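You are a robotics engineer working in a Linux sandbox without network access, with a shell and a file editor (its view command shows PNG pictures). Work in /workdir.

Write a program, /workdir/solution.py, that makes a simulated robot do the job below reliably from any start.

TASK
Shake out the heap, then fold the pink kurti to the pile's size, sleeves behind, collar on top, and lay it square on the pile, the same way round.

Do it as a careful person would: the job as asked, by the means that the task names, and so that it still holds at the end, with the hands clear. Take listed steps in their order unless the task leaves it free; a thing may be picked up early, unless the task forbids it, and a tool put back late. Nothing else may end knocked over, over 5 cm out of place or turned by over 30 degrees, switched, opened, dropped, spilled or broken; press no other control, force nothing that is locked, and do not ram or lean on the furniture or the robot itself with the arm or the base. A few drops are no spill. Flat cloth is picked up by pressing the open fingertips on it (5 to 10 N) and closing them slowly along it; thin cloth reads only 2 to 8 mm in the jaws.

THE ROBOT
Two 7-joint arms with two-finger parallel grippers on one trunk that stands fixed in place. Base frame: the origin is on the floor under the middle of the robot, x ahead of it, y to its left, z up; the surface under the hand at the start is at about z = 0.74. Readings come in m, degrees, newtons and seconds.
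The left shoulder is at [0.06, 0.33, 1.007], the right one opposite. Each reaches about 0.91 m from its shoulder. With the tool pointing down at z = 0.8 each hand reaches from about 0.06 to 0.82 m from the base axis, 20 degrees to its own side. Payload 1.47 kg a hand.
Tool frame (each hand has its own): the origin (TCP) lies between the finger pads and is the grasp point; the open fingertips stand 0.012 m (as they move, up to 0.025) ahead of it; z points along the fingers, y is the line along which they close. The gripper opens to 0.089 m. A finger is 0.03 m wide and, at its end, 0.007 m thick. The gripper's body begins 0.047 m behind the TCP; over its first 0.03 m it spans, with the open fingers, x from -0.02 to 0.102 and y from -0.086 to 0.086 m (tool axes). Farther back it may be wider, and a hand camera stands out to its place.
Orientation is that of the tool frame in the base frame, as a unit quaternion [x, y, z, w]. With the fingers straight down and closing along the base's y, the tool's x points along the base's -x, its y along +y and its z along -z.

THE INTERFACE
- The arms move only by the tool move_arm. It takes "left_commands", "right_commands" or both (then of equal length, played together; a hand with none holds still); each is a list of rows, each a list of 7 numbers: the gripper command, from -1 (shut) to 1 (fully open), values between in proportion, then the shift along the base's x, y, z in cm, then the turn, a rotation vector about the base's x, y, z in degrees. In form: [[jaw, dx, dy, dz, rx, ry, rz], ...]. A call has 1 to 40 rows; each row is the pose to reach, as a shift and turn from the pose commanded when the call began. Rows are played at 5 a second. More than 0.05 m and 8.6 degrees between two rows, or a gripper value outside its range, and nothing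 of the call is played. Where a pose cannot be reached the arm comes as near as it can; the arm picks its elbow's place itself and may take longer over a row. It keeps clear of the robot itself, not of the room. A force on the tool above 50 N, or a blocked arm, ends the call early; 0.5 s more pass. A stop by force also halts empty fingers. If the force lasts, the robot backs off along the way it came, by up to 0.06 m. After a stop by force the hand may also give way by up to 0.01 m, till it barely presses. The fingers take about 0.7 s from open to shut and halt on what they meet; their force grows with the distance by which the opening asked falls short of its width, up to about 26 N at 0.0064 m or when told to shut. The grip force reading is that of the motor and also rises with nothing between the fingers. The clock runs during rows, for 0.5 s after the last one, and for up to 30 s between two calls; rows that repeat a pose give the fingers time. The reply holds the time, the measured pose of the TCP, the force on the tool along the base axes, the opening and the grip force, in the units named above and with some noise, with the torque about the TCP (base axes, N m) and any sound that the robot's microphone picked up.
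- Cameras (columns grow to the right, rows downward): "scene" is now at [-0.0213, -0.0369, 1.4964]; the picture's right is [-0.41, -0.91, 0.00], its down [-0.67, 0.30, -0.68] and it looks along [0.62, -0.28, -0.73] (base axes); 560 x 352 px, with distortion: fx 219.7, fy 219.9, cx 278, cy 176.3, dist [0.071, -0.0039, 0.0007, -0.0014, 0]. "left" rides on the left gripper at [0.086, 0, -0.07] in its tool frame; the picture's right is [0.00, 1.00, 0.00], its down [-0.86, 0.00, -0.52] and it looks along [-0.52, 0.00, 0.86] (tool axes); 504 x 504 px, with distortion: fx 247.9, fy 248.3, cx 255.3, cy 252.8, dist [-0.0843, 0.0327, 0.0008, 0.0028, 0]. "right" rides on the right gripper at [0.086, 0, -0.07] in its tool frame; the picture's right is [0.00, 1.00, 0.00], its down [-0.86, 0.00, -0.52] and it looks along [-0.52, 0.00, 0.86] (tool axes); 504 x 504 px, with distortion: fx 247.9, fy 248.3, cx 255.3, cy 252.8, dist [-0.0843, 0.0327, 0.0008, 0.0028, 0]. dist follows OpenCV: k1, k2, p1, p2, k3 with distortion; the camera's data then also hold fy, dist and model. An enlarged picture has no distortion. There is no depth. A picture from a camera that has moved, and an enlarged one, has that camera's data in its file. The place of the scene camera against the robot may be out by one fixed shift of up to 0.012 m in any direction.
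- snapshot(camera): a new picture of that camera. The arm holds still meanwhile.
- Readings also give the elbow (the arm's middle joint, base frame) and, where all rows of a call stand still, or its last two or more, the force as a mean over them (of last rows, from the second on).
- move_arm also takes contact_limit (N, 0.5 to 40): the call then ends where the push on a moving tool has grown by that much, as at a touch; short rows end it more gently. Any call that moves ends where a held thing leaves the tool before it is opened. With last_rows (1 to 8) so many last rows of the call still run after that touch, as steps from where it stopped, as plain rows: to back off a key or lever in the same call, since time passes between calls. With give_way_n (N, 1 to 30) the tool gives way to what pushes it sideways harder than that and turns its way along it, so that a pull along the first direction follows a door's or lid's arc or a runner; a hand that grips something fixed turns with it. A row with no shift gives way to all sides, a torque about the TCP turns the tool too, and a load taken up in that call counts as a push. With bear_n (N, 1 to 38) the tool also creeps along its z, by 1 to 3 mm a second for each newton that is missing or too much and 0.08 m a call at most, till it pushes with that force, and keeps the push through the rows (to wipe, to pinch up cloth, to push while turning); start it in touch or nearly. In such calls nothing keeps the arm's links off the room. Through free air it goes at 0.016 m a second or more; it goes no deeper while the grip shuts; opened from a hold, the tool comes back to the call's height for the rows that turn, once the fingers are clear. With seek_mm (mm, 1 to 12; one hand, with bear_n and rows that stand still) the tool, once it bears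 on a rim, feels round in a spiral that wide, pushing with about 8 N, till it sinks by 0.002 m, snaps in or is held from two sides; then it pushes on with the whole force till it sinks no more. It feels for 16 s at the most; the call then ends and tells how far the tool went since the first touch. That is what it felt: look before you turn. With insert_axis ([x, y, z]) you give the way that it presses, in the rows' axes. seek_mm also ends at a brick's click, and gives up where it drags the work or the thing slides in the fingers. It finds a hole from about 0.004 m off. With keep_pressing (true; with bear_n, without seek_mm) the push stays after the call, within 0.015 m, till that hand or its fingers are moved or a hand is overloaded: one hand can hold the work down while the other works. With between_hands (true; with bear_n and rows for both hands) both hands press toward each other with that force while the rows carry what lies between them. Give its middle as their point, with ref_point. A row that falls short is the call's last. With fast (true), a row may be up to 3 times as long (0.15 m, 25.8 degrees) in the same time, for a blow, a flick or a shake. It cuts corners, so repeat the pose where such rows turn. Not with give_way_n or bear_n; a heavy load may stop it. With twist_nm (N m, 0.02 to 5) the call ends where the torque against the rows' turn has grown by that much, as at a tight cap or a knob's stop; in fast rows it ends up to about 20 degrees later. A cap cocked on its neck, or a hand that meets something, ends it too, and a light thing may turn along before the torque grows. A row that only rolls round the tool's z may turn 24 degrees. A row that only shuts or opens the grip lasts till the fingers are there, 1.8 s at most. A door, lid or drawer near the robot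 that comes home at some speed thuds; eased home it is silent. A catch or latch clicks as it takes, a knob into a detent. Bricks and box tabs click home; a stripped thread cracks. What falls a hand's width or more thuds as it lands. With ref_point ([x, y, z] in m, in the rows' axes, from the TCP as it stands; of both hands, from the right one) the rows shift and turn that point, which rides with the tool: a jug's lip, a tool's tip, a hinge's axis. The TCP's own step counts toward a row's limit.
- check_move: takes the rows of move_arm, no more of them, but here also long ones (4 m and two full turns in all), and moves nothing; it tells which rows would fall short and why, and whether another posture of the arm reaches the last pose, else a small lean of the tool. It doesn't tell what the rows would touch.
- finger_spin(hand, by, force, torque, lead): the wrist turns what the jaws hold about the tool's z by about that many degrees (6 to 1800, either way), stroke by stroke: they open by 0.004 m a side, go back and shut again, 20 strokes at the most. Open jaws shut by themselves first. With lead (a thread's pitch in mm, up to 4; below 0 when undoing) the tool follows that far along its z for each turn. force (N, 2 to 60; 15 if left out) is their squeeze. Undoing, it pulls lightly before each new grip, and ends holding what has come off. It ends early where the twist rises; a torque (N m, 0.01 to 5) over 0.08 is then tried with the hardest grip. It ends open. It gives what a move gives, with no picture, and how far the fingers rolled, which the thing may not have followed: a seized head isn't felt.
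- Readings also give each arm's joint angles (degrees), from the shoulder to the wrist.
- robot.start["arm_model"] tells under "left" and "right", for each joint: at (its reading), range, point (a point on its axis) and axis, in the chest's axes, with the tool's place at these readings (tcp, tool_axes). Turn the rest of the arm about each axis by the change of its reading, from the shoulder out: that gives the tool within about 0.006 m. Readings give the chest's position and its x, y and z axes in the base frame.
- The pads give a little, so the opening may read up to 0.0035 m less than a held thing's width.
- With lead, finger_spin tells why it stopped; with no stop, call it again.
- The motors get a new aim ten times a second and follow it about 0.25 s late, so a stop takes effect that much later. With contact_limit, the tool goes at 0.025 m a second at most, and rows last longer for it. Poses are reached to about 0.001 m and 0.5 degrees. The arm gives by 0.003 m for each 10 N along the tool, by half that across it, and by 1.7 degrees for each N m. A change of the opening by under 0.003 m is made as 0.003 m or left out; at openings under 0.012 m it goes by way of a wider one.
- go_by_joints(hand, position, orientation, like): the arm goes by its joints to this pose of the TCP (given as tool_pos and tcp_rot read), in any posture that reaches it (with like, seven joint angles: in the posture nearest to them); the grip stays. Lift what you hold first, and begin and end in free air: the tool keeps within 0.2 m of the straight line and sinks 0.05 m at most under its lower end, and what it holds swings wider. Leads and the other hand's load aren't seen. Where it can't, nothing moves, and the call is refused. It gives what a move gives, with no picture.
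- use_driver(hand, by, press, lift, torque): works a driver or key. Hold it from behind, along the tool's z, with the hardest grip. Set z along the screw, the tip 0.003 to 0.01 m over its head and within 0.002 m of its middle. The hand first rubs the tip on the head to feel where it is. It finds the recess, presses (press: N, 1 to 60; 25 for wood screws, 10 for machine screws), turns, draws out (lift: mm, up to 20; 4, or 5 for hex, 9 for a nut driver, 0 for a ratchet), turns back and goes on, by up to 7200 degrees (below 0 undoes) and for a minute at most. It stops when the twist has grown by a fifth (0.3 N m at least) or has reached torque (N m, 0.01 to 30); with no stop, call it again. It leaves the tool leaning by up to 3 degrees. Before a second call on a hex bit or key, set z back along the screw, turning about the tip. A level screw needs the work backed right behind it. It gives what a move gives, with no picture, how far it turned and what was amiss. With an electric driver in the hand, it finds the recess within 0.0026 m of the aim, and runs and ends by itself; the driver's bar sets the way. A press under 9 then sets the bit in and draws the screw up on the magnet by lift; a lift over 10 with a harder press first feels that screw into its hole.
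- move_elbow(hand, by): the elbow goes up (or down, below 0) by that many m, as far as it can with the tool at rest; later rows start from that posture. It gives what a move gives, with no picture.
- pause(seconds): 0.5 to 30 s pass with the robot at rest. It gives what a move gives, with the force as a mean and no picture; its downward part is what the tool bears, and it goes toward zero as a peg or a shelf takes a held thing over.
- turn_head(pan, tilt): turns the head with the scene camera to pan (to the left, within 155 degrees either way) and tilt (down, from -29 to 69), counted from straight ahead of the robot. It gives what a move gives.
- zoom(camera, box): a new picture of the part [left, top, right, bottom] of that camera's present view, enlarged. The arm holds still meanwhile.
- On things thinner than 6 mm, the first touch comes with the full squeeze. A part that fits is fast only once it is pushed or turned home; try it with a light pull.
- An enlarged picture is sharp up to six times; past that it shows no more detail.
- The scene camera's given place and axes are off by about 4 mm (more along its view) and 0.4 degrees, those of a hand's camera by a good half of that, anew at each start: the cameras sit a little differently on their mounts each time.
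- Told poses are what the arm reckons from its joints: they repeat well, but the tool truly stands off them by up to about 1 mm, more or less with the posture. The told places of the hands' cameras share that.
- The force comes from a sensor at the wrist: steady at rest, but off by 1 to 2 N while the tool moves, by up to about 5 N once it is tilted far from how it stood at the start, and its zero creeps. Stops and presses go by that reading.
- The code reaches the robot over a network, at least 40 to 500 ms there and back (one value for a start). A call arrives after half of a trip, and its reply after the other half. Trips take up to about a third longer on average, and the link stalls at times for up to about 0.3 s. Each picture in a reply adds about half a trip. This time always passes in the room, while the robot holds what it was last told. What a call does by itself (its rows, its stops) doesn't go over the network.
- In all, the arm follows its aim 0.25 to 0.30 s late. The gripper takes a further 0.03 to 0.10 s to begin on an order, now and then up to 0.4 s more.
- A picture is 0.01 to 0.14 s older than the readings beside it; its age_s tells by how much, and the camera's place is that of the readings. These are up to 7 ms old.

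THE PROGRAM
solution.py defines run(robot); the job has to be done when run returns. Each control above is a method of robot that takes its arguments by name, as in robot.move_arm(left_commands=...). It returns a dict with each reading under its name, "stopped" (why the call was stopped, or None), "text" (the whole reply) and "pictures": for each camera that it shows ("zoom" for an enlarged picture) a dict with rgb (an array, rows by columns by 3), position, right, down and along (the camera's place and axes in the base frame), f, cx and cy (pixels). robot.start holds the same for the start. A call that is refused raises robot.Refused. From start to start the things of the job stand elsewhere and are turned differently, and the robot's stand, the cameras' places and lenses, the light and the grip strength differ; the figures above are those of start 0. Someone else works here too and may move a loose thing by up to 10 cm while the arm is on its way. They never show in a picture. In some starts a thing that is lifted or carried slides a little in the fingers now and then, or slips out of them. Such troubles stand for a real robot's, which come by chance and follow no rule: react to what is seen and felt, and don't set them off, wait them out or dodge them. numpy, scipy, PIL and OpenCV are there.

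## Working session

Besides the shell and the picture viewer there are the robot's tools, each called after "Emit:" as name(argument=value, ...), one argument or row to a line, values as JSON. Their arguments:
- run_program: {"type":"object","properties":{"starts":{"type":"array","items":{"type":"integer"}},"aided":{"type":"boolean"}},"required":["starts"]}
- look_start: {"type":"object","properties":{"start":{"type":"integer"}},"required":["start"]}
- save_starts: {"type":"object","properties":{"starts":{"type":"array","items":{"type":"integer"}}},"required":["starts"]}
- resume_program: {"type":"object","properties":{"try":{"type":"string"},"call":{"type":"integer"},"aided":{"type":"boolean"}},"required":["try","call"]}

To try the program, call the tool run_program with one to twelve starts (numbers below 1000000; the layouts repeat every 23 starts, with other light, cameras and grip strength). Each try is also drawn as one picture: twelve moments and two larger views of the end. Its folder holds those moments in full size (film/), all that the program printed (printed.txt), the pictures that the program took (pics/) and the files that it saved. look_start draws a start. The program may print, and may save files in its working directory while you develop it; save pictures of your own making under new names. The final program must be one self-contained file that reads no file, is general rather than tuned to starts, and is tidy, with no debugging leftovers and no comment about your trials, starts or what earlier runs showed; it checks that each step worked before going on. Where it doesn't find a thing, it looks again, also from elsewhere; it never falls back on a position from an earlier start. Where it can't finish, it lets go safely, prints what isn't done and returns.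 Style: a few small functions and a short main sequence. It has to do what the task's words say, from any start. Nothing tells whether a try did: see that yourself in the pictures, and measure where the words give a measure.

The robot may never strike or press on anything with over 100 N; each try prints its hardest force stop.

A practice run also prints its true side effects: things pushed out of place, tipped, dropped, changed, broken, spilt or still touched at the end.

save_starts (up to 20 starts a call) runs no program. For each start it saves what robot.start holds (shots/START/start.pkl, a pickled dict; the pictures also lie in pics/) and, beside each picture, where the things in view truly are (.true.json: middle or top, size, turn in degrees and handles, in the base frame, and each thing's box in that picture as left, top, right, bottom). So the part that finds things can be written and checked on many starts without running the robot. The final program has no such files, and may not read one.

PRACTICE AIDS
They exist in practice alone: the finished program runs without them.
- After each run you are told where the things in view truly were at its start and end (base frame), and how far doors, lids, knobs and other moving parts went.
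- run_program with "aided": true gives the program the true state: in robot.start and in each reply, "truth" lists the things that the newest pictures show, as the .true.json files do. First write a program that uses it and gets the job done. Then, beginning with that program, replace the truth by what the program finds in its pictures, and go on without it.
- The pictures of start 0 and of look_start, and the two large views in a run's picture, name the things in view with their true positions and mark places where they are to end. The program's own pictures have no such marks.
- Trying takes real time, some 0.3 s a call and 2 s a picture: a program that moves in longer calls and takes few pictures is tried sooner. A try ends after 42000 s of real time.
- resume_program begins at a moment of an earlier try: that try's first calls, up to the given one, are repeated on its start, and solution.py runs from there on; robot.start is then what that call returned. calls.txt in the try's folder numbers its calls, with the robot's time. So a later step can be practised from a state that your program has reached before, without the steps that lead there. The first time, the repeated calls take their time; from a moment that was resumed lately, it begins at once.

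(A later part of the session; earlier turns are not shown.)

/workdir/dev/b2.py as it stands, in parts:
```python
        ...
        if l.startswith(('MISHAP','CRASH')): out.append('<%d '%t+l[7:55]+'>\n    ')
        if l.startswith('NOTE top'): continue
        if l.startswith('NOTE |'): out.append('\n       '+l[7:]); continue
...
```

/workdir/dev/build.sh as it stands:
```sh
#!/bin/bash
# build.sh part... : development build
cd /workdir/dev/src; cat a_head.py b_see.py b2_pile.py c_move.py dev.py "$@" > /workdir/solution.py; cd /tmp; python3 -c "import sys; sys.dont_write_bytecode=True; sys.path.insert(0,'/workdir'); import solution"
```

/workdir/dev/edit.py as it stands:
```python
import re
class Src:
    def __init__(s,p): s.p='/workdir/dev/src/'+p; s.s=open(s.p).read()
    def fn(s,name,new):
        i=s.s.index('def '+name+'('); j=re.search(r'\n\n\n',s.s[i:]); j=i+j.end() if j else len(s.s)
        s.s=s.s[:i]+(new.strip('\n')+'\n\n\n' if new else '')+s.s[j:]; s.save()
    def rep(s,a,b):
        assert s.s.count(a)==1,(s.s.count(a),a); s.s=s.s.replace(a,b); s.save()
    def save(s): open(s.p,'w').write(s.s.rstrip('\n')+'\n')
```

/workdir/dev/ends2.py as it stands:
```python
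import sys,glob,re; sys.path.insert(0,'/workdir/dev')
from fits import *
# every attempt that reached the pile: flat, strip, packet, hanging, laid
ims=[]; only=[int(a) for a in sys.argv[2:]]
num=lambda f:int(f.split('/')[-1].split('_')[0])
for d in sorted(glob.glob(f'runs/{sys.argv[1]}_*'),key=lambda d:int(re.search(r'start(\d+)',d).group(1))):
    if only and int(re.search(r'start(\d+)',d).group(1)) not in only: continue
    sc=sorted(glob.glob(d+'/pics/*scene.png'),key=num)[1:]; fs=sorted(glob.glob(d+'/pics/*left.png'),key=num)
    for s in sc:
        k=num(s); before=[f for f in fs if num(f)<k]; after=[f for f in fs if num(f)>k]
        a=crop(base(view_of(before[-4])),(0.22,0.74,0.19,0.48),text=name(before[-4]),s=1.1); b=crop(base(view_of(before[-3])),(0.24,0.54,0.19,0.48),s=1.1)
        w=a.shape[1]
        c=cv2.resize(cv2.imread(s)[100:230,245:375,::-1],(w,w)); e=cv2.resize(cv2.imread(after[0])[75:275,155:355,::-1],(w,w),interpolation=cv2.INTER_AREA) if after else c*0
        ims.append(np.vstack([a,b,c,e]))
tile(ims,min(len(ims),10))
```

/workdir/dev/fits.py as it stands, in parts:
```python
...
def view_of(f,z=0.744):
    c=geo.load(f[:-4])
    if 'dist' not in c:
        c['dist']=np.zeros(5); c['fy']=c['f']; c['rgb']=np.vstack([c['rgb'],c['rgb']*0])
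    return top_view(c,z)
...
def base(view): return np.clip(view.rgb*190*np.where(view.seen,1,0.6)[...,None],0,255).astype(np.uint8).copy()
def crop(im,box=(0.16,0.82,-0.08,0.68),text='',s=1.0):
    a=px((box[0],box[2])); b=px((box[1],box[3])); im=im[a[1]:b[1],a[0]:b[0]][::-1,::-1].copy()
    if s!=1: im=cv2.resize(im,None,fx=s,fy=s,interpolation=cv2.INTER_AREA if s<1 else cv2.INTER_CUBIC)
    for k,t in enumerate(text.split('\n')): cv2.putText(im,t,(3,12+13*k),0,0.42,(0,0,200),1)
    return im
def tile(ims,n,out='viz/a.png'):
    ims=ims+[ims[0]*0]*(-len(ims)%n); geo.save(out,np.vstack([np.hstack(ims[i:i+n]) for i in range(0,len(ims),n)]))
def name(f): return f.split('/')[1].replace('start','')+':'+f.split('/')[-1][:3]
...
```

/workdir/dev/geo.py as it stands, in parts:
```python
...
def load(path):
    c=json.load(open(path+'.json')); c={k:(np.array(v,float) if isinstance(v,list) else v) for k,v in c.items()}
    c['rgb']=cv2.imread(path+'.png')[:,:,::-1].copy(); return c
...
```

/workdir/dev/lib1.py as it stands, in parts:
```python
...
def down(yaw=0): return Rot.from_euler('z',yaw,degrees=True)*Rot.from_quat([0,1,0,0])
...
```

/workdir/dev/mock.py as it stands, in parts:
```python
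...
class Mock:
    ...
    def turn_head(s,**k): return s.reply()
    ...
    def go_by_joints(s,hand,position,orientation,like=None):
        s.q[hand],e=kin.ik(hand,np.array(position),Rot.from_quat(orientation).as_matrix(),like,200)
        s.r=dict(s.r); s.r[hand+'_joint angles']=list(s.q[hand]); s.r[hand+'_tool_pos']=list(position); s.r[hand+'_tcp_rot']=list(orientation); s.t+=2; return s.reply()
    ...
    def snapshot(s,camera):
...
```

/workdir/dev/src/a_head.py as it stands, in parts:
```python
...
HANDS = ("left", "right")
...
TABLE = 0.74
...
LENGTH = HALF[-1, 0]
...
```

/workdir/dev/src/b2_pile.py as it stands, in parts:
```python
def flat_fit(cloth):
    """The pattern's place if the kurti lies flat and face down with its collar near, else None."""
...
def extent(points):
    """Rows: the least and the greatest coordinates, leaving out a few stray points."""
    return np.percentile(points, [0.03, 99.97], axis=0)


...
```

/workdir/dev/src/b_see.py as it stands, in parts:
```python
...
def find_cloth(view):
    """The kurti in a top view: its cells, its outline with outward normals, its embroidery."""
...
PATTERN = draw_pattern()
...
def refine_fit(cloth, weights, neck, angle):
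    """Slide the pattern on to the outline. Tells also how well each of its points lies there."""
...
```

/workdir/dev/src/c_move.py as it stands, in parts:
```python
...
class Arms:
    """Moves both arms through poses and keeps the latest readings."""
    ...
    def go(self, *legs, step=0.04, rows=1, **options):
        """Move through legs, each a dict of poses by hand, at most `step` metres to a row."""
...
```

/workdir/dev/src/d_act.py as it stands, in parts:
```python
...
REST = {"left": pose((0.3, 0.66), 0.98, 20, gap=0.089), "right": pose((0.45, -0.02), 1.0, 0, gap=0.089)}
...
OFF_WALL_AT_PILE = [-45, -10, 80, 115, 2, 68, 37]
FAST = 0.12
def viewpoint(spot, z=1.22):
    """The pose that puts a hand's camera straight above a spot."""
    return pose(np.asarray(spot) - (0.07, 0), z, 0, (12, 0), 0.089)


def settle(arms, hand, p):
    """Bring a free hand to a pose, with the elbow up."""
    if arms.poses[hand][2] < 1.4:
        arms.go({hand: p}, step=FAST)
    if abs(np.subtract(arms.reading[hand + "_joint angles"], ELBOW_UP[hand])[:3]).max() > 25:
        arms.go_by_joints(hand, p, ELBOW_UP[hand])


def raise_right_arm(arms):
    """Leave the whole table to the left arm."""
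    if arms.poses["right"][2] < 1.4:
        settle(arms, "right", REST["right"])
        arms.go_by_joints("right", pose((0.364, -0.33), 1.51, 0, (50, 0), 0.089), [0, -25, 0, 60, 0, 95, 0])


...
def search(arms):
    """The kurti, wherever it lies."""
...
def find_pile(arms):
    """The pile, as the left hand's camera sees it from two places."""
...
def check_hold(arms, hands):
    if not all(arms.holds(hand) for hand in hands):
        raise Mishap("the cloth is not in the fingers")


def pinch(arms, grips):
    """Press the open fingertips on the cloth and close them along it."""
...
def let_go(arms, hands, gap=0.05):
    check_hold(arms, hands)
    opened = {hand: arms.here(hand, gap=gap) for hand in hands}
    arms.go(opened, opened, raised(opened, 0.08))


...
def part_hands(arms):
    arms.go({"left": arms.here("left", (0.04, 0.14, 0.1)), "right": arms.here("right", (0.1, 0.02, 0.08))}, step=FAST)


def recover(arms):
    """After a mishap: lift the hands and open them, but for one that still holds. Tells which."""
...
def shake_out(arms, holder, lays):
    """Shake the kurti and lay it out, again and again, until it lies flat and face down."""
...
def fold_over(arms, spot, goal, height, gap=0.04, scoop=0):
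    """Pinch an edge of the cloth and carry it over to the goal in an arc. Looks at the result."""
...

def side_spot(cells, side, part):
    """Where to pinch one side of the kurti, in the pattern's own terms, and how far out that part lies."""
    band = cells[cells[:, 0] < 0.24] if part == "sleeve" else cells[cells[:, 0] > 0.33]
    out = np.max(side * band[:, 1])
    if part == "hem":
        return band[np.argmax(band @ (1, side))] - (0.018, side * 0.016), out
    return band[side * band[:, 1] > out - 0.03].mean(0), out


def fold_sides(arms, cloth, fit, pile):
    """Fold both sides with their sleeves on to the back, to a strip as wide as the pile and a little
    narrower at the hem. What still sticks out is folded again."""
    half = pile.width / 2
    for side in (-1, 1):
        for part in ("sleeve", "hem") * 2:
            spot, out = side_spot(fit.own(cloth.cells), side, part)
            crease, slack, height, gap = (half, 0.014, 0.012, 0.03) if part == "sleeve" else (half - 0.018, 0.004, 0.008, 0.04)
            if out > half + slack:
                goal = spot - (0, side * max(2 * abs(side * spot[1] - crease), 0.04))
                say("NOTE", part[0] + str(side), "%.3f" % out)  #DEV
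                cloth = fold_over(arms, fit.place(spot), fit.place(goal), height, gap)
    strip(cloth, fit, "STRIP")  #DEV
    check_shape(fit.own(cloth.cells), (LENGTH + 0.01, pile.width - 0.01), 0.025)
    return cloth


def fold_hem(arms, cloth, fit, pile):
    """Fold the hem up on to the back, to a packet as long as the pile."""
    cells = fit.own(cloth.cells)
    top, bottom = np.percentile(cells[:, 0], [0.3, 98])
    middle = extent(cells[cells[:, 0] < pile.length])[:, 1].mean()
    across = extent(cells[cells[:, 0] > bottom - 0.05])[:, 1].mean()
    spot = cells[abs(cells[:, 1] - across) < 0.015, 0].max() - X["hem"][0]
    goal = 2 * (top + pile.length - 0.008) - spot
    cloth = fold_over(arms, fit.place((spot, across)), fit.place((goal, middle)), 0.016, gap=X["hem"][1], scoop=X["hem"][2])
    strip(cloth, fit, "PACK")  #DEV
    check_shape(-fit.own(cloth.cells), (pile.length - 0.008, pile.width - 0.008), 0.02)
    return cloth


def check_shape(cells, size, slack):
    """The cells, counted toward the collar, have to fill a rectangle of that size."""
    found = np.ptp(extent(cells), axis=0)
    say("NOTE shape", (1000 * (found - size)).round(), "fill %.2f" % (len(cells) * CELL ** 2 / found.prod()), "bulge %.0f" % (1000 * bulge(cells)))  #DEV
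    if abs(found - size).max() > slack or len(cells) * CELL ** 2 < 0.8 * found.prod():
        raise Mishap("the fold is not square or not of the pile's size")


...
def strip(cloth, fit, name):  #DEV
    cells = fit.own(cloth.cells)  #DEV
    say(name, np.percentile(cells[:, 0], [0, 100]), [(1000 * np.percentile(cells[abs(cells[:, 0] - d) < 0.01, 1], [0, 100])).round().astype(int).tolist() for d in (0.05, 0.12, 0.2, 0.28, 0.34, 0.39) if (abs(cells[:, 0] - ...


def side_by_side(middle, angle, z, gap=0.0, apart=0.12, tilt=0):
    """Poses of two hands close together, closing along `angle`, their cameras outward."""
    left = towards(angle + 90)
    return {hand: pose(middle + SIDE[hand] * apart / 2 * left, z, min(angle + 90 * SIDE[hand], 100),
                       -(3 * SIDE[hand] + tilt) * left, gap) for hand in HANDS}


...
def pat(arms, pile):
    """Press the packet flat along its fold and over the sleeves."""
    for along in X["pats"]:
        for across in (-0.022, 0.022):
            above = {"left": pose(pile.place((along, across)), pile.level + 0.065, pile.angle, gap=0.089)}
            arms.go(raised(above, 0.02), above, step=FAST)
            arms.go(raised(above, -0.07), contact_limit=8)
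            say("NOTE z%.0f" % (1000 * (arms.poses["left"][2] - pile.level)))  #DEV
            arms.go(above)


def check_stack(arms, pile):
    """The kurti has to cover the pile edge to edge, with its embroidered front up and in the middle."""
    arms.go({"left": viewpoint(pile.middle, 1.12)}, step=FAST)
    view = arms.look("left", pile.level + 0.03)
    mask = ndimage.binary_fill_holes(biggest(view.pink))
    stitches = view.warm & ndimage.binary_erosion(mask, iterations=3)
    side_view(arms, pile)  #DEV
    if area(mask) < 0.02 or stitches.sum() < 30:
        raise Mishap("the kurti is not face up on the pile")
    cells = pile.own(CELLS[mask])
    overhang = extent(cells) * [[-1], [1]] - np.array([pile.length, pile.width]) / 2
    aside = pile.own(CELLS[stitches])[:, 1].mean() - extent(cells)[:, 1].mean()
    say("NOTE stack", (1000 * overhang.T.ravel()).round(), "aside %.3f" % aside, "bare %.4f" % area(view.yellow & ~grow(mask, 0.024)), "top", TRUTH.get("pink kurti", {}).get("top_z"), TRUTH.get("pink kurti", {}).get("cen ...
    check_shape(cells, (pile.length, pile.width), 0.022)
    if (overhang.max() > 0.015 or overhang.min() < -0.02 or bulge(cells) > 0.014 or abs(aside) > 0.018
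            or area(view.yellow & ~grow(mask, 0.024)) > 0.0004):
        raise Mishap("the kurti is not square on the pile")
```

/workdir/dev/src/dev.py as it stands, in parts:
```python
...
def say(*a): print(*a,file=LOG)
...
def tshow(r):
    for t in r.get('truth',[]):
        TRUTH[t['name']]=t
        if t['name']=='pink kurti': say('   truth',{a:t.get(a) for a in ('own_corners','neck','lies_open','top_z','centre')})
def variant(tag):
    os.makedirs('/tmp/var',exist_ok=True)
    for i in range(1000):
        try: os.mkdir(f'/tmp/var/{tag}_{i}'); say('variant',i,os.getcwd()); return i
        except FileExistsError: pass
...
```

View /workdir/viz/a.png

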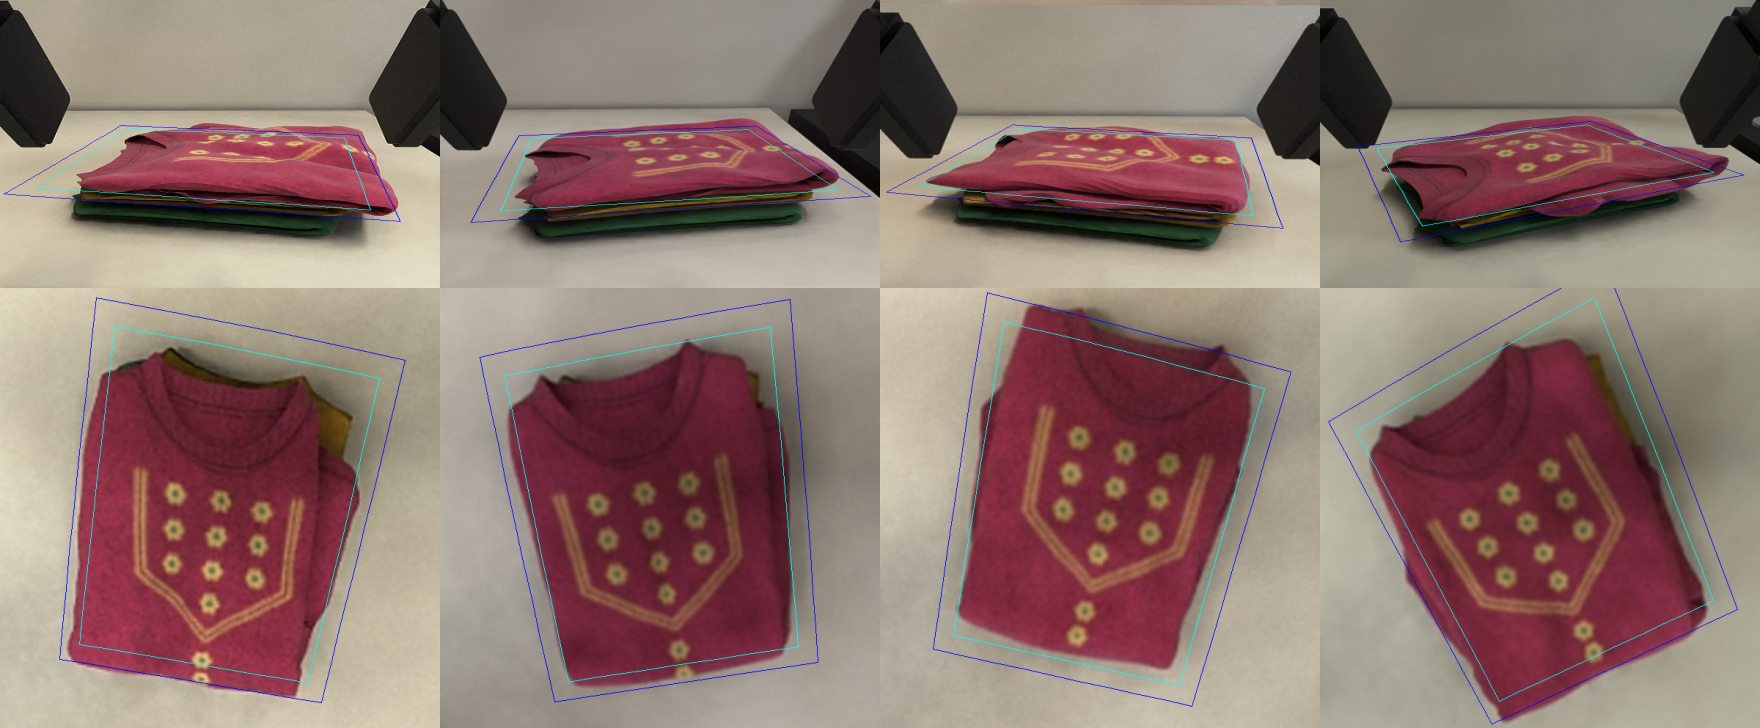

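```bash
cd /workdir/dev; python3 - <<'E'
from edit import Src
s=Src('d_act.py')
s.fn('side_spot','''
def fold_sleeve(arms, cloth, fit, side, half):
    """Fold one side over by its sleeve, so that the crease lies `half` from the middle."""
    for _ in range(2):
        cells = fit.own(cloth.cells) * (1, side)
        band = cells[cells[:, 0] < 0.24]
        if band[:, 1].max() < half + 0.016:
            break
        if X["sleeve"][2] and not _: band = band[band[:, 0] < X["sleeve"][2]]
        spot = band[band[:, 1] > band[:, 1].max() - 0.03].mean(0)
        goal = spot - (-X["sleeve"][1], max(2 * (spot[1] - half - X["sleeve"][0]), 0.04))
        say("NOTE s%d" % side, (1000 * spot).round())  #DEV
        cloth = fold_over(arms, fit.place(spot * (1, side)), fit.place(goal * (1, side)), 0.012, 0.03)
    return cloth


def fold_corner(arms, cloth, fit, side, half):
    """Bring one corner of the hem to the middle, which straightens the crease of that side."""
    for limit in (half, half + 0.02):
        cells = fit.own(cloth.cells) * (1, side)
        band = cells[cells[:, 0] > 0.33]
        if band[:, 1].max() < limit:
            break
        spot = band[np.argmax(band.sum(1))] - (X["corner"][0], 0.016)
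        if X["corner"][0] > 0.02: spot[1] = min(spot[1], band[abs(band[:, 0] - spot[0]) < 0.006, 1].max() - 0.014)
        say("NOTE h%d" % side, (1000 * spot).round())  #DEV
        cloth = fold_over(arms, fit.place(spot * (1, side)), fit.place((LENGTH + 0.01 - X["corner"][0], side * X["corner"][1])), 0.008, 0.04)
    return cloth
''')
s.fn('fold_sides','''
def fold_sides(arms, cloth, fit, pile):
    """Fold both sides with their sleeves on to the back, to a strip as wide as the pile."""
    for side in (-1, 1):
        cloth = fold_sleeve(arms, cloth, fit, side, pile.width / 2)
        cloth = fold_corner(arms, cloth, fit, side, pile.width / 2)
    strip(cloth, fit, "STRIP")  #DEV
    check_shape(fit.own(cloth.cells), (LENGTH + 0.01, pile.width - 0.01), 0.025)
    return cloth
''')
s.rep('X["hem"][0]','0.03'); s.rep('gap=X["hem"][1], scoop=X["hem"][2]','gap=0.05, scoop=6')
s.rep('goal = 2 * (top + pile.length - 0.008) - spot','goal = 2 * (top + pile.length - 0.01) - spot')
s.fn('stack','''
def lift_packet(arms, cloth, fit):
    """Lift the packet by all layers of its fold. Tells how far from the collar end the hands hold it."""
    cells = fit.own(cloth.cells)
    top = np.percentile(cells[:, 0], 0.3)
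    middle = extent(cells[cells[:, 0] > top + 0.15])[:, 1].mean()
    fold = [cells[abs(cells[:, 1] - middle - across) < 0.015, 0].max() for across in (-0.06, 0.06)]
    at = lambda down, up, *more: side_by_side(fit.place((down, middle)), fit.angle, TABLE + up, *more)
    settle(arms, "right", REST["right"])
    arms.go_by_joints("right", REST["right"], OFF_WALL_AT_PILE)
    arms.go(at(min(fold), 0.2, 0.05, 0.3), step=FAST)
    for bite in (0.013, 0.021, 0.029):
        pinch(arms, at(min(fold) - bite, 0.005, 0.04))
        say("NOTE bite", [round(1e4 * arms.reading[hand + "_opening"]) for hand in HANDS], round(1000 * (fold[0] - fold[1])))  #DEV
        if min(arms.reading[hand + "_opening"] for hand in HANDS) > 0.006 or bite > 0.025:
            break
        let_go(arms, HANDS, 0.04)
    arms.go(at(min(fold) - 0.03, 0.08), at(top + 0.06, 0.24), at(top + 0.12, 0.32), step=0.045)
    check_hold(arms, HANDS)
    return (np.mean(fold) - top) / 2, min(fold) - bite - top


def stack(arms, cloth, fit, pile):
    """Lay the packet on the pile collar first, which turns it face up, and brush its fold down."""
    half, held = lift_packet(arms, cloth, fit)
    at = lambda along, up, gap=0: side_by_side(pile.place((along, 0.002)), pile.angle, pile.level + up, gap, tilt=5)
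    end = half - held + 0.011
    arms.go(at(half + 0.02, 0.28), step=0.045)
    arms.robot.snapshot(camera="scene")  #DEV
    arms.go(*[at(half + 0.02, 0.28)] * 3, at(half + 0.02, 0.21), at(0.09 - half, 0.06), at(end, 0.04), step=0.03)
    check_hold(arms, HANDS)
    arms.go(*[at(end, 0.04, 0.04)] * 2, at(end - 0.045, 0.04, 0.04), at(end - 0.045, 0.12, 0.04), step=0.02)
    part_hands(arms)
''')
s.rep('''for along in X["pats"]:''','''raise_right_arm(arms)
    for along in (-0.095, -0.06, 0.03):''')
s.rep('''            say("NOTE z%.0f" % (1000 * (arms.poses["left"][2] - pile.level)))  #DEV\n''','')
s.rep('viewpoint(pile.middle, 1.12)','viewpoint(pile.middle, 1.17)'); s.rep('pile.level + 0.03)','pile.level + 0.02)')
E
cat > src/e21.py <<'E'


def run(robot):
    v=variant('e21'); arms=Arms(robot); tshow(robot.start); robot.turn_head(pan=0,tilt=50)
    X.update(corner=([0.018,0.04][v//2%2],[0.015,0.003][v%2]),sleeve=[(0,0,0),(0.004,0,0.14),(0.004,0.015,0)][v//4%3],tmax=200); say('X',X)
    lays=[]
    for attempt in range(6):
        try:
            cloth,fit=shake_out(arms,recover(arms) if attempt else None,lays)
            pile=find_pile(arms)
            cloth=fold_hem(arms,fold_sides(arms,cloth,fit,pile),fit,pile)
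            pile=find_pile(arms)
            stack(arms,cloth,fit,pile); pat(arms,pile); say('NOTE | end'); check_stack(arms,pile)
            say('NOTE DONE'); return
        except (Mishap,robot.Refused) as e:
            say('MISHAP',e); lays+=['mishap']*bool(lays)
            if arms.reading['t']>X['tmax']-40: return
        except Exception: say('CRASH',traceback.format_exc()); return
E
sed -i "s/if l.startswith('NOTE top'): continue/if l.startswith('STRIP'): out.append('\\\\n       '+re.sub(r'[\\\\[, ]+',' ',l.split(']',1)[1]).replace(']]','').replace(']',' |'))\n        if l.startswith('NOTE top'): continue/" b2.py
./build.sh d_act.py e21.py; cd ..; python3 dev/mock.py 2 5 9 2>&1 | cut -c1-150 | grep -v -E "^(FLAT|FIT|PILE)" | head -40; rm -rf /tmp/var/e21_*
```

```text
NOTE s-1 [116. 228.]
NOTE s-1 [116. 228.]
NOTE shape [-2.  3.] fill 0.99 bulge 2
NOTE shape [-5.  1.] fill 0.99 bulge 2
MISHAP the kurti is not face up on the pile
NOTE s-1 [113. 229.]
NOTE s-1 [116. 228.]
NOTE shape [-2.  3.] fill 0.99 bulge 2
NOTE shape [-6.  1.] fill 0.99 bulge 2
MISHAP the kurti is not face up on the pile
NOTE s-1 [116. 228.]
NOTE s-1 [116. 228.]
NOTE shape [-2.  3.] fill 0.99 bulge 2
NOTE shape [-5.  1.] fill 0.99 bulge 2
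MISHAP the kurti is not face up on the pile
WALL [ 0.42 -0.22  1.03] [-0.04 -0.35  1.29] [ 0.29 -0.24  1.24] [ 15. -31.   4. 140.  -4.  55. -33.] pick_up
WALL [ 0.44 -0.21  1.02] [ 0.   -0.35  1.3 ] [ 0.33 -0.23  1.25] [ 20. -22.  -1. 132.  -3.  62. -51.] pick_up
REACH right [0.29 0.26 1.  ] 0.004 [ 44.  37.  39.  67. -22.  80. 175.] lift_packet
variant 2 t 238
WALL [ 0.42 -0.22  1.03] [-0.04 -0.35  1.29] [ 0.29 -0.24  1.24] [ 15. -31.   5. 140.  -3.  55. -33.] pick_up
REACH right [0.29 0.26 1.  ] 0.004 [ 44.  37.  39.  67. -22.  80. 175.] lift_packet
variant 5 t 238
WALL [ 0.41 -0.22  1.04] [-0.09 -0.35  1.26] [ 0.25 -0.25  1.23] [ 11. -40.   8. 148.  -2.  49. -16.] pick_up
WALL [ 0.42 -0.22  1.03] [-0.04 -0.35  1.29] [ 0.29 -0.24  1.24] [ 16. -31.   4. 140.  -4.  55. -33.] pick_up
WALL [ 0.44 -0.21  1.02] [ 0.   -0.35  1.3 ] [ 0.33 -0.23  1.25] [ 20. -22.  -1. 132.  -3.  62. -51.] pick_up
REACH right [0.29 0.26 1.  ] 0.004 [ 44.  37.  39.  67. -22.  80. 175.] lift_packet
variant 9 t 238
```

```bash
cd /workdir/dev; sed -i 's/end = half - held + 0.011/end = half - held + 0.008/' src/d_act.py; ./build.sh d_act.py e21.py; rm -rf /tmp/var/e21_*
```

```text
(no output)
```

Emit:
run_program(
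  starts=[0,4,5,2,10,13,14,15,18,19,20,22],
  aided=true,
)

```text
start 0: the program ran to its end; ended at 281 s after 126 calls; force stops 0; side effects: none; picture: runs/021_start0/film.png
truly, at the start (base frame, m): pink kurti middle [0.662, -0.377, 0.772], its own corners (two of the hem, then the upper outer ends) [[0.661, -0.298, 0.741], [0.666, -0.371, 0.741], [0.562, -0.422, 0.741], [0.742, -0.326, 0.741]], the middle of its top edge [0.636, -0.46, 0.745], 21% lying open; folded yellow kurti middle [0.389, -0.077, 0.771], turned -81.0 degrees; folded green kurti middle [0.4, -0.066, 0.75], turned -83.0 degrees
truly, at the end (base frame, m): pink kurti middle [0.362, -0.076, 0.794], its own corners (two of the hem, then the upper outer ends) [[0.433, 0.025, 0.762], [0.456, -0.14, 0.783], [0.382, -0.13, 0.797], [0.38, -0.006, 0.787]], the middle of its top edge [0.484, -0.053, 0.783], 29% lying open; folded yellow kurti middle [0.389, -0.077, 0.771], turned -81.0 degrees; folded green kurti middle [0.4, -0.066, 0.75], turned -83.0 degrees

start 4: the program ran to its end; ended at 276 s after 126 calls; force stops 0; side effects: none; picture: runs/021_start4/film.png
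truly, at the start (base frame, m): pink kurti middle [0.69, -0.316, 0.772], its own corners (two of the hem, then the upper outer ends) [[0.668, -0.239, 0.741], [0.692, -0.308, 0.741], [0.604, -0.385, 0.741], [0.753, -0.245, 0.741]], the middle of its top edge [0.686, -0.403, 0.745], 20% lying open; folded yellow kurti middle [0.4, -0.147, 0.771], turned -59.0 degrees; folded green kurti middle [0.406, -0.142, 0.75], turned -62.0 degrees
truly, at the end (base frame, m): pink kurti middle [0.393, -0.149, 0.794], its own corners (two of the hem, then the upper outer ends) [[0.449, -0.064, 0.79], [0.497, -0.166, 0.783], [0.445, -0.173, 0.793], [0.371, -0.082, 0.794]], the middle of its top edge [0.483, -0.079, 0.783], 28% lying open; folded yellow kurti middle [0.4, -0.147, 0.771], turned -59.0 degrees; folded green kurti middle [0.406, -0.142, 0.75], turned -62.0 degrees

start 5: the program ran to its end; ended at 264 s after 126 calls; force stops 0; side effects: none; picture: runs/021_start5/film.png
truly, at the start (base frame, m): pink kurti middle [0.686, -0.347, 0.772], its own corners (two of the hem, then the upper outer ends) [[0.666, -0.27, 0.741], [0.688, -0.34, 0.741], [0.599, -0.415, 0.741], [0.75, -0.278, 0.741]], the middle of its top edge [0.68, -0.434, 0.745], 21% lying open; folded yellow kurti middle [0.443, -0.08, 0.771], turned -64.0 degrees; folded green kurti middle [0.45, -0.075, 0.75], turned -67.0 degrees
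truly, at the end (base frame, m): pink kurti middle [0.425, -0.091, 0.795], its own corners (two of the hem, then the upper outer ends) [[0.494, -0.011, 0.786], [0.513, -0.067, 0.79], [0.48, -0.147, 0.789], [0.418, -0.015, 0.791]], the middle of its top edge [0.529, -0.047, 0.783], 28% lying open; folded yellow kurti middle [0.443, -0.08, 0.771], turned -64.0 degrees; folded green kurti middle [0.45, -0.075, 0.75], turned -67.0 degrees

start 2: the program ran to its end; ended at 314 s after 126 calls; force stops 0; side effects: none; picture: runs/021_start2/film.png
truly, at the start (base frame, m): pink kurti middle [0.681, -0.305, 0.772], its own corners (two of the hem, then the upper outer ends) [[0.673, -0.226, 0.741], [0.685, -0.298, 0.741], [0.585, -0.358, 0.741], [0.756, -0.246, 0.741]], the middle of its top edge [0.662, -0.389, 0.745], 21% lying open; folded yellow kurti middle [0.401, -0.092, 0.771], turned -89.0 degrees; folded green kurti middle [0.412, -0.088, 0.75], turned -92.0 degrees
truly, at the end (base frame, m): pink kurti middle [0.379, -0.097, 0.795], its own corners (two of the hem, then the upper outer ends) [[0.475, -0.064, 0.783], [0.458, -0.135, 0.783], [0.396, -0.147, 0.791], [0.387, -0.025, 0.788]], the middle of its top edge [0.495, -0.089, 0.784], 28% lying open; folded yellow kurti middle [0.402, -0.092, 0.771], turned -89.0 degrees; folded green kurti middle [0.412, -0.088, 0.75], turned -92.0 degrees

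start 10: the program ran to its end; ended at 224 s after 96 calls; force stops 0; side effects: none; picture: runs/021_start10/film.png
truly, at the start (base frame, m): pink kurti middle [0.663, -0.378, 0.772], its own corners (two of the hem, then the upper outer ends) [[0.656, -0.299, 0.741], [0.667, -0.371, 0.741], [0.567, -0.431, 0.741], [0.738, -0.32, 0.741]], the middle of its top edge [0.644, -0.462, 0.745], 20% lying open; folded yellow kurti middle [0.433, -0.093, 0.771], turned -109.0 degrees; folded green kurti middle [0.442, -0.091, 0.75], turned -111.0 degrees
truly, at the end (base frame, m): pink kurti middle [0.382, 0.335, 0.747], its own corners (two of the hem, then the upper outer ends) [[0.395, 0.24, 0.749], [0.308, 0.155, 0.759], [0.577, 0.231, 0.742], [0.337, 0.544, 0.767]], the middle of its top edge [0.492, 0.474, 0.742], 65% lying open; folded yellow kurti middle [0.433, -0.093, 0.771], turned -109.0 degrees; folded green kurti middle [0.442, -0.091, 0.75], turned -111.0 degrees; teal end bead middle [0.585, 0.761, 0.749], turned 90.0 degrees; pearl thread middle [0.658, 0.663, 0.745]

start 13: the program ran to its end; ended at 294 s after 126 calls; force stops 0; side effects: none; picture: runs/021_start13/film.png
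truly, at the start (base frame, m): pink kurti middle [0.607, -0.357, 0.772], its own corners (two of the hem, then the upper outer ends) [[0.605, -0.278, 0.741], [0.611, -0.351, 0.741], [0.507, -0.404, 0.741], [0.686, -0.305, 0.741]], the middle of its top edge [0.582, -0.441, 0.745], 21% lying open; folded yellow kurti middle [0.444, -0.09, 0.771], turned -82.0 degrees; folded green kurti middle [0.455, -0.079, 0.75], turned -85.0 degrees
truly, at the end (base frame, m): pink kurti middle [0.435, -0.095, 0.794], its own corners (two of the hem, then the upper outer ends) [[0.516, -0.032, 0.788], [0.543, -0.17, 0.785], [0.456, -0.112, 0.789], [0.432, -0.068, 0.799]], the middle of its top edge [0.544, -0.073, 0.783], 28% lying open; folded yellow kurti middle [0.444, -0.09, 0.771], turned -82.0 degrees; folded green kurti middle [0.455, -0.079, 0.75], turned -85.0 degrees

start 14: the program ran to its end; ended at 272 s after 126 calls; force stops 0; side effects: none; picture: runs/021_start14/film.png
truly, at the start (base frame, m): pink kurti middle [0.672, -0.365, 0.772], its own corners (two of the hem, then the upper outer ends) [[0.659, -0.286, 0.741], [0.674, -0.358, 0.741], [0.579, -0.425, 0.741], [0.742, -0.302, 0.741]], the middle of its top edge [0.658, -0.451, 0.745], 21% lying open; folded yellow kurti middle [0.434, -0.116, 0.771], turned -103.0 degrees; folded green kurti middle [0.444, -0.116, 0.75], turned -106.0 degrees
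truly, at the end (base frame, m): pink kurti middle [0.449, -0.114, 0.793], its own corners (two of the hem, then the upper outer ends) [[0.547, -0.057, 0.781], [0.499, -0.189, 0.783], [0.467, -0.173, 0.796], [0.535, -0.033, 0.769]], the middle of its top edge [0.553, -0.146, 0.759], 30% lying open; folded yellow kurti middle [0.434, -0.116, 0.771], turned -103.0 degrees; folded green kurti middle [0.444, -0.116, 0.75], turned -106.0 degrees

start 15: the program ran to its end; ended at 286 s after 126 calls; force stops 0; side effects: none; picture: runs/021_start15/film.png
truly, at the start (base frame, m): pink kurti middle [0.697, -0.318, 0.772], its own corners (two of the hem, then the upper outer ends) [[0.693, -0.238, 0.741], [0.701, -0.311, 0.741], [0.599, -0.367, 0.741], [0.774, -0.263, 0.741]], the middle of its top edge [0.675, -0.402, 0.745], 20% lying open; folded yellow kurti middle [0.438, -0.096, 0.771], turned -80.0 degrees; folded green kurti middle [0.449, -0.084, 0.75], turned -82.0 degrees
truly, at the end (base frame, m): pink kurti middle [0.433, -0.108, 0.794], its own corners (two of the hem, then the upper outer ends) [[0.513, -0.06, 0.791], [0.51, -0.111, 0.791], [0.497, -0.161, 0.789], [0.434, -0.06, 0.791]], the middle of its top edge [0.548, -0.071, 0.782], 30% lying open; folded yellow kurti middle [0.438, -0.096, 0.771], turned -79.0 degrees; folded green kurti middle [0.449, -0.084, 0.75], turned -82.0 degrees

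start 18: the program ran to its end; ended at 349 s after 138 calls; force stops 0; side effects: none; picture: runs/021_start18/film.png
truly, at the start (base frame, m): pink kurti middle [0.676, -0.282, 0.772], its own corners (two of the hem, then the upper outer ends) [[0.652, -0.207, 0.741], [0.678, -0.275, 0.741], [0.593, -0.355, 0.741], [0.737, -0.21, 0.741]], the middle of its top edge [0.675, -0.369, 0.745], 20% lying open; folded yellow kurti middle [0.446, -0.096, 0.771], turned -100.0 degrees; folded green kurti middle [0.456, -0.099, 0.75], turned -102.0 degrees
truly, at the end (base frame, m): pink kurti middle [0.429, -0.091, 0.795], its own corners (two of the hem, then the upper outer ends) [[0.535, -0.076, 0.786], [0.5, -0.14, 0.786], [0.435, -0.138, 0.8], [0.456, -0.011, 0.784]], the middle of its top edge [0.546, -0.106, 0.783], 27% lying open; folded yellow kurti middle [0.446, -0.096, 0.771], turned -100.0 degrees; folded green kurti middle [0.456, -0.099, 0.75], turned -102.0 degrees

start 19: the program ran to its end; ended at 283 s after 126 calls; force stops 0; side effects: none; picture: runs/021_start19/film.png
truly, at the start (base frame, m): pink kurti middle [0.644, -0.366, 0.772], its own corners (two of the hem, then the upper outer ends) [[0.652, -0.287, 0.741], [0.648, -0.36, 0.741], [0.539, -0.4, 0.741], [0.728, -0.324, 0.741]], the middle of its top edge [0.608, -0.446, 0.745], 21% lying open; folded yellow kurti middle [0.36, -0.107, 0.771], turned -91.0 degrees; folded green kurti middle [0.37, -0.105, 0.75], turned -94.0 degrees
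truly, at the end (base frame, m): pink kurti middle [0.346, -0.11, 0.793], its own corners (two of the hem, then the upper outer ends) [[0.451, -0.071, 0.786], [0.427, -0.208, 0.788], [0.368, -0.168, 0.79], [0.352, -0.046, 0.79]], the middle of its top edge [0.455, -0.097, 0.783], 28% lying open; folded yellow kurti middle [0.36, -0.107, 0.771], turned -91.0 degrees; folded green kurti middle [0.37, -0.105, 0.75], turned -94.0 degrees

start 20: the program ran to its end; ended at 267 s after 126 calls; force stops 0; side effects: none; picture: runs/021_start20/film.png
truly, at the start (base frame, m): pink kurti middle [0.674, -0.382, 0.772], its own corners (two of the hem, then the upper outer ends) [[0.671, -0.303, 0.741], [0.678, -0.375, 0.741], [0.575, -0.43, 0.741], [0.752, -0.328, 0.741]], the middle of its top edge [0.65, -0.465, 0.745], 21% lying open; folded yellow kurti middle [0.344, -0.082, 0.771], turned -95.0 degrees; folded green kurti middle [0.354, -0.084, 0.75], turned -97.0 degrees
truly, at the end (base frame, m): pink kurti middle [0.329, -0.083, 0.795], its own corners (two of the hem, then the upper outer ends) [[0.432, -0.04, 0.785], [0.411, -0.127, 0.786], [0.338, -0.105, 0.798], [0.342, -0.022, 0.796]], the middle of its top edge [0.443, -0.098, 0.783], 26% lying open; folded yellow kurti middle [0.344, -0.082, 0.771], turned -95.0 degrees; folded green kurti middle [0.354, -0.084, 0.75], turned -97.0 degrees

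start 22: the program ran to its end; ended at 179 s after 76 calls; force stops 0; side effects: none; picture: runs/021_start22/film.png
truly, at the start (base frame, m): pink kurti middle [0.672, -0.329, 0.772], its own corners (two of the hem, then the upper outer ends) [[0.66, -0.25, 0.741], [0.675, -0.322, 0.741], [0.578, -0.387, 0.741], [0.743, -0.267, 0.741]], the middle of its top edge [0.657, -0.415, 0.745], 20% lying open; folded yellow kurti middle [0.396, -0.14, 0.771], turned -103.0 degrees; folded green kurti middle [0.405, -0.14, 0.75], turned -106.0 degrees
truly, at the end (base frame, m): pink kurti middle [0.49, 0.33, 0.75], its own corners (two of the hem, then the upper outer ends) [[0.697, 0.342, 0.763], [0.68, 0.305, 0.753], [0.382, 0.297, 0.756], [0.391, 0.413, 0.761]], the middle of its top edge [0.296, 0.349, 0.742], 42% lying open
```

```bash
cd /workdir; python3 dev/b2.py 021; python3 dev/ends2.py 021
```

```text
S0 corner:(0.04,0.015),sleeve:(0.004,0.015,0),tmax:200  [corners c.34 -158 U h.95 -8 U] s-1 [126 180] h-1 [391 106] s1 [119 167] h1 [391 116] 
        -74 88 | -80 94 | -80 91 | -63 80 | -50 70 | -46 74 [2 -6] f.83 b14 [6 10] f.82 b20 bite [77, 79] 6 
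       end [11 -7 -1 14] a-.007 top .816 .794 [3 13] f.86 b9 DONE
S2 corner:(0.018,0.003),sleeve:(0.004,0.015,0),tmax:200  [corners c.45 -159 U h.93 -6 U] s-1 [112 175] h-1 [391 124] s1 [135 159] h1 [395 148] 
        -71 86 | -81 90 | -80 85 | -81 76 | -74 64 | -67 63 [-5 -10] f.87 b13 [1 8] f.81 b17 bite [78, 89] 4 
       end [13 -9 5 -6] a.001 top .815 .795 [4 -1] f.87 b9 DONE
S4 corner:(0.04,0.003),sleeve:(0,0,0),tmax:200  [corners c.34 -156 U h.94 -5 U] s-1 [120 186] h-1 [353 119] s1 [138 162] h1 [348 140] 
        -83 95 | -84 88 | -81 77 | -82 71 | -77 61 | -72 58 [-1 -1] f.84 b24 [-6 6] f.86 b13 bite [85, 67] -7 
       end [1 1 2 3] a.004 top .812 .794 [2 5] f.86 b12 DONE
S5 corner:(0.018,0.015),sleeve:(0.004,0.015,0),tmax:200  [corners c.37 -156 U h.96 -5 U] s-1 [114 169] h-1 [406 113] s1 [115 165] h1 [421 114] 
        -75 83 | -76 93 | -70 93 | -67 84 | -58 72 | -54 67 [-3 -10] f.85 b11 [-10 7] f.85 b13 bite [71, 84] 3 
       end [10 -14 11 -3] a-.001 top .818 .795 [-4 8] f.89 b12 DONE
S10 corner:(0.04,0.015),sleeve:(0.004,0,0.14),tmax:200  [corners c-.06 -2 d h.23 4 d] [apex c.72 -172 U h.52 161 d] [cuffs c.76 -172 U h.57 168 d] [corners c.59 -136 d h.54 177 d] <223 the kurti does not lie flat>
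    
S13 corner:(0.04,0.015),sleeve:(0,0,0),tmax:200  [corners c.37 -163 U h.95 -12 U] s-1 [122 192] h-1 [347 128] s1 [131 187] h1 [331 122] 
        -84 97 | -90 92 | -93 77 | -90 67 | -82 65 | -75 66 [-4 10] f.82 b24 [-3 4] f.90 b10 bite [66, 66] 0 
       end [3 -3 10 -3] a.009 top .814 .794 [7] f.87 b13 DONE
S14 corner:(0.04,0.003),sleeve:(0.004,0.015,0),tmax:200  [corners c.33 141 U h.96 -10 U] s-1 [125 188] h-1 [361 123] s1 [131 166] h1 [362 147] 
        -74 93 | -80 93 | -76 82 | -75 74 | -68 67 | -61 69 [3 -6] f.84 b19 [-3 3] f.89 b9 bite [72, 84] 5 
       end [-15 11 9 25] a-.007 top .813 .793 [-5 34] f.82 b23 <271 the fold is not square or not of the pile's size>
    
S15 corner:(0.018,0.003),sleeve:(0.004,0,0.14),tmax:200  [corners c.33 -163 U h.97 -11 U] s-1 [98 171] h-1 [383 135] s1 [111 177] h1 [369 137] 
        -79 98 | -79 95 | -76 81 | -75 72 | -65 64 | -55 72 [-7 -2] f.82 b23 [-8 3] f.89 b7 bite [71, 82] 5 
       end [7 7 16 -5] a.009 top .813 .794 [14 11] f.85 b15 <286 the kurti is not square on the pile>
    
S18 corner:(0.018,0.003),sleeve:(0,0,0),tmax:200  [corners c.97 133 U h.55 175 U] [cuffs c.27 177 d h.89 -8 U] s-1 [124 192] h-1 [362 132] s1 [149 170] h1 [359 157] 
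        -76 97 | -75 93 | -74 83 | -72 81 | -66 84 | -54 98 [4 -4] f.86 b17 [-1 -8] f.92 b5 bite [71, 68] 4 
       end [8 - -5 3] a-.005 top .815 .795 [8 -3] f.88 b11 DONE
S19 corner:(0.018,0.015),sleeve:(0,0,0),tmax:200  [corners c.39 -159 U h.95 -9 U] s-1 [115 174] h-1 [370 134] s1 [125 168] h1 [360 148] 
        -83 97 | -86 89 | -88 79 | -86 73 | -81 63 | -72 62 [-2 4] f.83 b19 [2 1] f.89 b9 bite [72, 77] 4 
       end [6 -11 7 1] a.010 top .813 .793 [-5 9] f.89 b8 DONE
S20 corner:(0.018,0.015),sleeve:(0.004,0,0.14),tmax:200  [corners c.35 -161 U h.94 -10 U] s-1 [103 185] h-1 [366 133] s1 [118 174] h1 [374 151] 
        -76 107 | -80 101 | -78 87 | -73 80 | -66 73 | -57 83 [6] f.82 b21 [-3 7] f.88 b11 bite [85, 75] 8 
       end [7 -6 -2 -5] a-.004 top .815 .795 [1 -7] f.92 b5 DONE
S22 corner:(0.04,0.003),sleeve:(0.004,0,0.14),tmax:200  [corners c.32 140 U h.93 -11 U] s-1 [103 186] h-1 [363 118] s1 [94 158] h1 [368 137] 
        -71 102 | -77 97 | -79 84 | -69 64 | -62 59 | -55 67 [-1 2] f.79 b29 <178 the fold is not square or not of the pile's size>
    
```

View /workdir/viz/a.png

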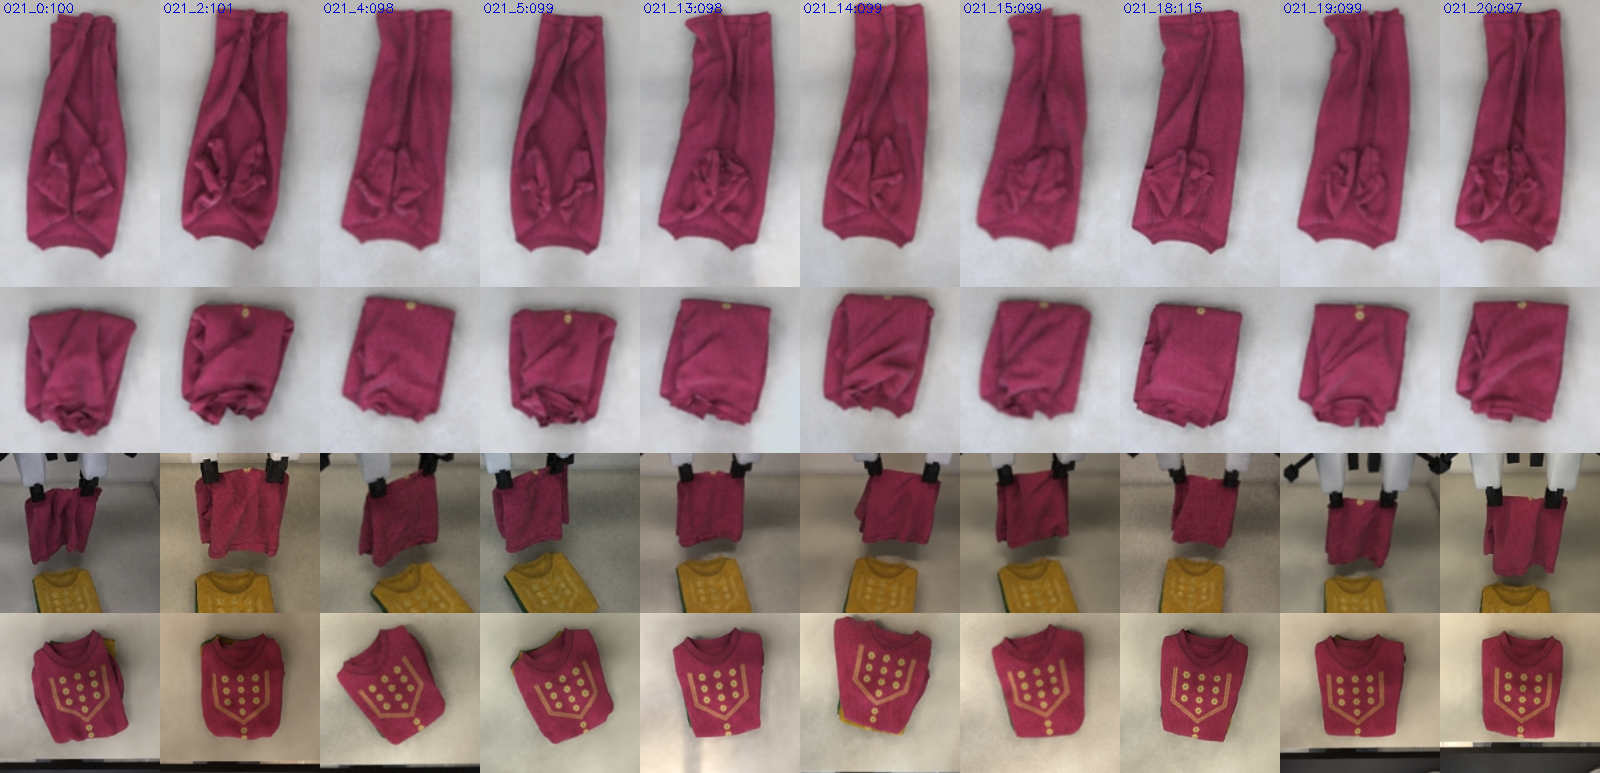

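```bash
cd /workdir; grep -h -m6 -E "PINCH|WIDTH|MISHAP" runs/021_start10/log.txt | cut -c1-160
```

```text
PINCH {'right': (0.05, 0.7488, 0.0039, 27.8, 7.9)}
PINCH {'left': (0.05, 0.7428, 0.0045, 17.0, 5.5)}
WIDTH 0.402 [0.1, -1.3, -0.2] [-0.2, 0.7, -0.3]
PINCH {'left': (0.05, 0.7405, 0.0036, 28.2, 9.0), 'right': (0.05, 0.7444, 0.0059, 21.6, 6.8)}
WIDTH 0.356 [-0.2, -0.9, -0.6] [0.0, 0.6, -0.1]
PINCH {'left': (0.05, 0.7405, 0.0036, 27.8, 5.3), 'right': (0.05, 0.7455, 0.0073, 21.4, 7.1)}
```

```bash
cd /workdir; cat > dev/shift.py <<'E'
import sys,glob,re; sys.path.insert(0,'/workdir/dev')
from fits import *; say=lambda *a:0; exec(open("/workdir/dev/src/b2_pile.py").read())
num=lambda f:int(f.split('/')[-1].split('_')[0])
for d in sorted(glob.glob(f'runs/{sys.argv[1]}_*'),key=lambda d:int(re.search(r'start(\d+)',d).group(1))):
    sc=sorted(glob.glob(d+'/pics/*scene.png'),key=num)[1:]
    if not sc: continue
    fs=[f for f in sorted(glob.glob(d+'/pics/*left.png'),key=num) if num(f)<num(sc[0]) and json.load(open(f[:-4]+".json"))["position"][1]>0.2][-6:-1]
    cs=[find_cloth(view_of(f)) for f in fs]; f0=flat_fit(cs[0]); out=[]
    if not f0: continue
    P=PATTERN.points; N=PATTERN.names
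    for k,c in enumerate(cs[1:]):
        w=((abs(P[:,1])<0.07)|((P[:,1]>0)&(N!='sleeve')&(k<2)))*1.0
        f=refine_fit(c,w,f0.neck,f0.angle); out.append((1000*f0.own(f.neck)).round().astype(int).tolist()+[round(f.angle-f0.angle,1),round(float(f.met@w/w.sum()),2)])
    print(d[9:],out)
E
python3 dev/shift.py 021 | sed 's/np.float64//g'
```

```text
start0 [[-1, -1, (-1.3), 0.93], [6, 1, (-2.9), 0.84], [5, -2, (-0.8), 0.82], [12, 3, (-1.5), 0.77]]
start2 [[-1, 3, (-2.0), 0.92], [19, -16, (3.8), 0.95], [17, -12, (4.1), 0.93], [24, 4, (-0.3), 0.9]]
start4 [[-1, 3, (-1.6), 0.92], [16, -9, (2.8), 0.91], [12, -11, (8.6), 0.94], [23, 2, (1.6), 0.88]]
start5 [[-2, -2, (-1.0), 0.96], [11, -7, (-1.0), 0.92], [10, -3, (-0.5), 0.88], [15, -4, (1.7), 0.86]]
start13 [[-1, 4, (-1.6), 0.96], [13, -10, (3.3), 0.95], [11, -8, (7.8), 0.89], [27, 11, (-0.8), 0.8]]
start14 [[0, 3, (-1.4), 0.92], [23, -17, (5.1), 0.92], [21, -12, (7.3), 0.93], [30, 1, (0.9), 0.85]]
start15 [[-2, 2, (-1.6), 0.95], [11, -8, (1.5), 0.95], [7, -2, (5.6), 0.95], [20, 13, (-0.7), 0.8]]
start18 [[-1, 5, (-1.7), 0.92], [15, -7, (3.1), 0.89], [9, -6, (9.0), 0.87], [13, 0, (6.3), 0.83]]
start19 [[-4, 12, (-3.6), 0.92], [15, -10, (3.2), 0.94], [8, -4, (8.3), 0.88], [20, 8, (2.7), 0.82]]
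start20 [[-1, 7, (-1.5), 0.96], [17, -9, (3.4), 0.93], [14, -7, (6.4), 0.93], [19, 7, (1.5), 0.89]]
```

```bash
cd /workdir; cat > dev/lays.py <<'E'
import sys,glob,re; sys.path.insert(0,'/workdir/dev')
from fits import *
# lays.py RUN:start:firstpic ... : the surveys from that picture on
num=lambda f:int(f.split('/')[-1].split('_')[0]); ims=[]; n=6
for a in sys.argv[1:]:
    r,s,k=a.split(':'); row=[]
    for f in sorted(glob.glob(f'runs/{r}_start{s}/pics/*left.png'),key=num):
        p=json.load(open(f[:-4]+".json"))["position"]
        if num(f)>=int(k) and p[2]>1.29 and p[1]>0.2 and len(row)<n: row.append(crop(base(view_of(f)),(0.16,0.8,0.02,0.68),text=name(f),s=0.85))
    ims+=row+[row[0]*0]*(n-len(row))
tile(ims,n)
E
python3 dev/lays.py 021:10:0 020:4:160 020:19:160 020:20:160
```

```text
(no output)
```

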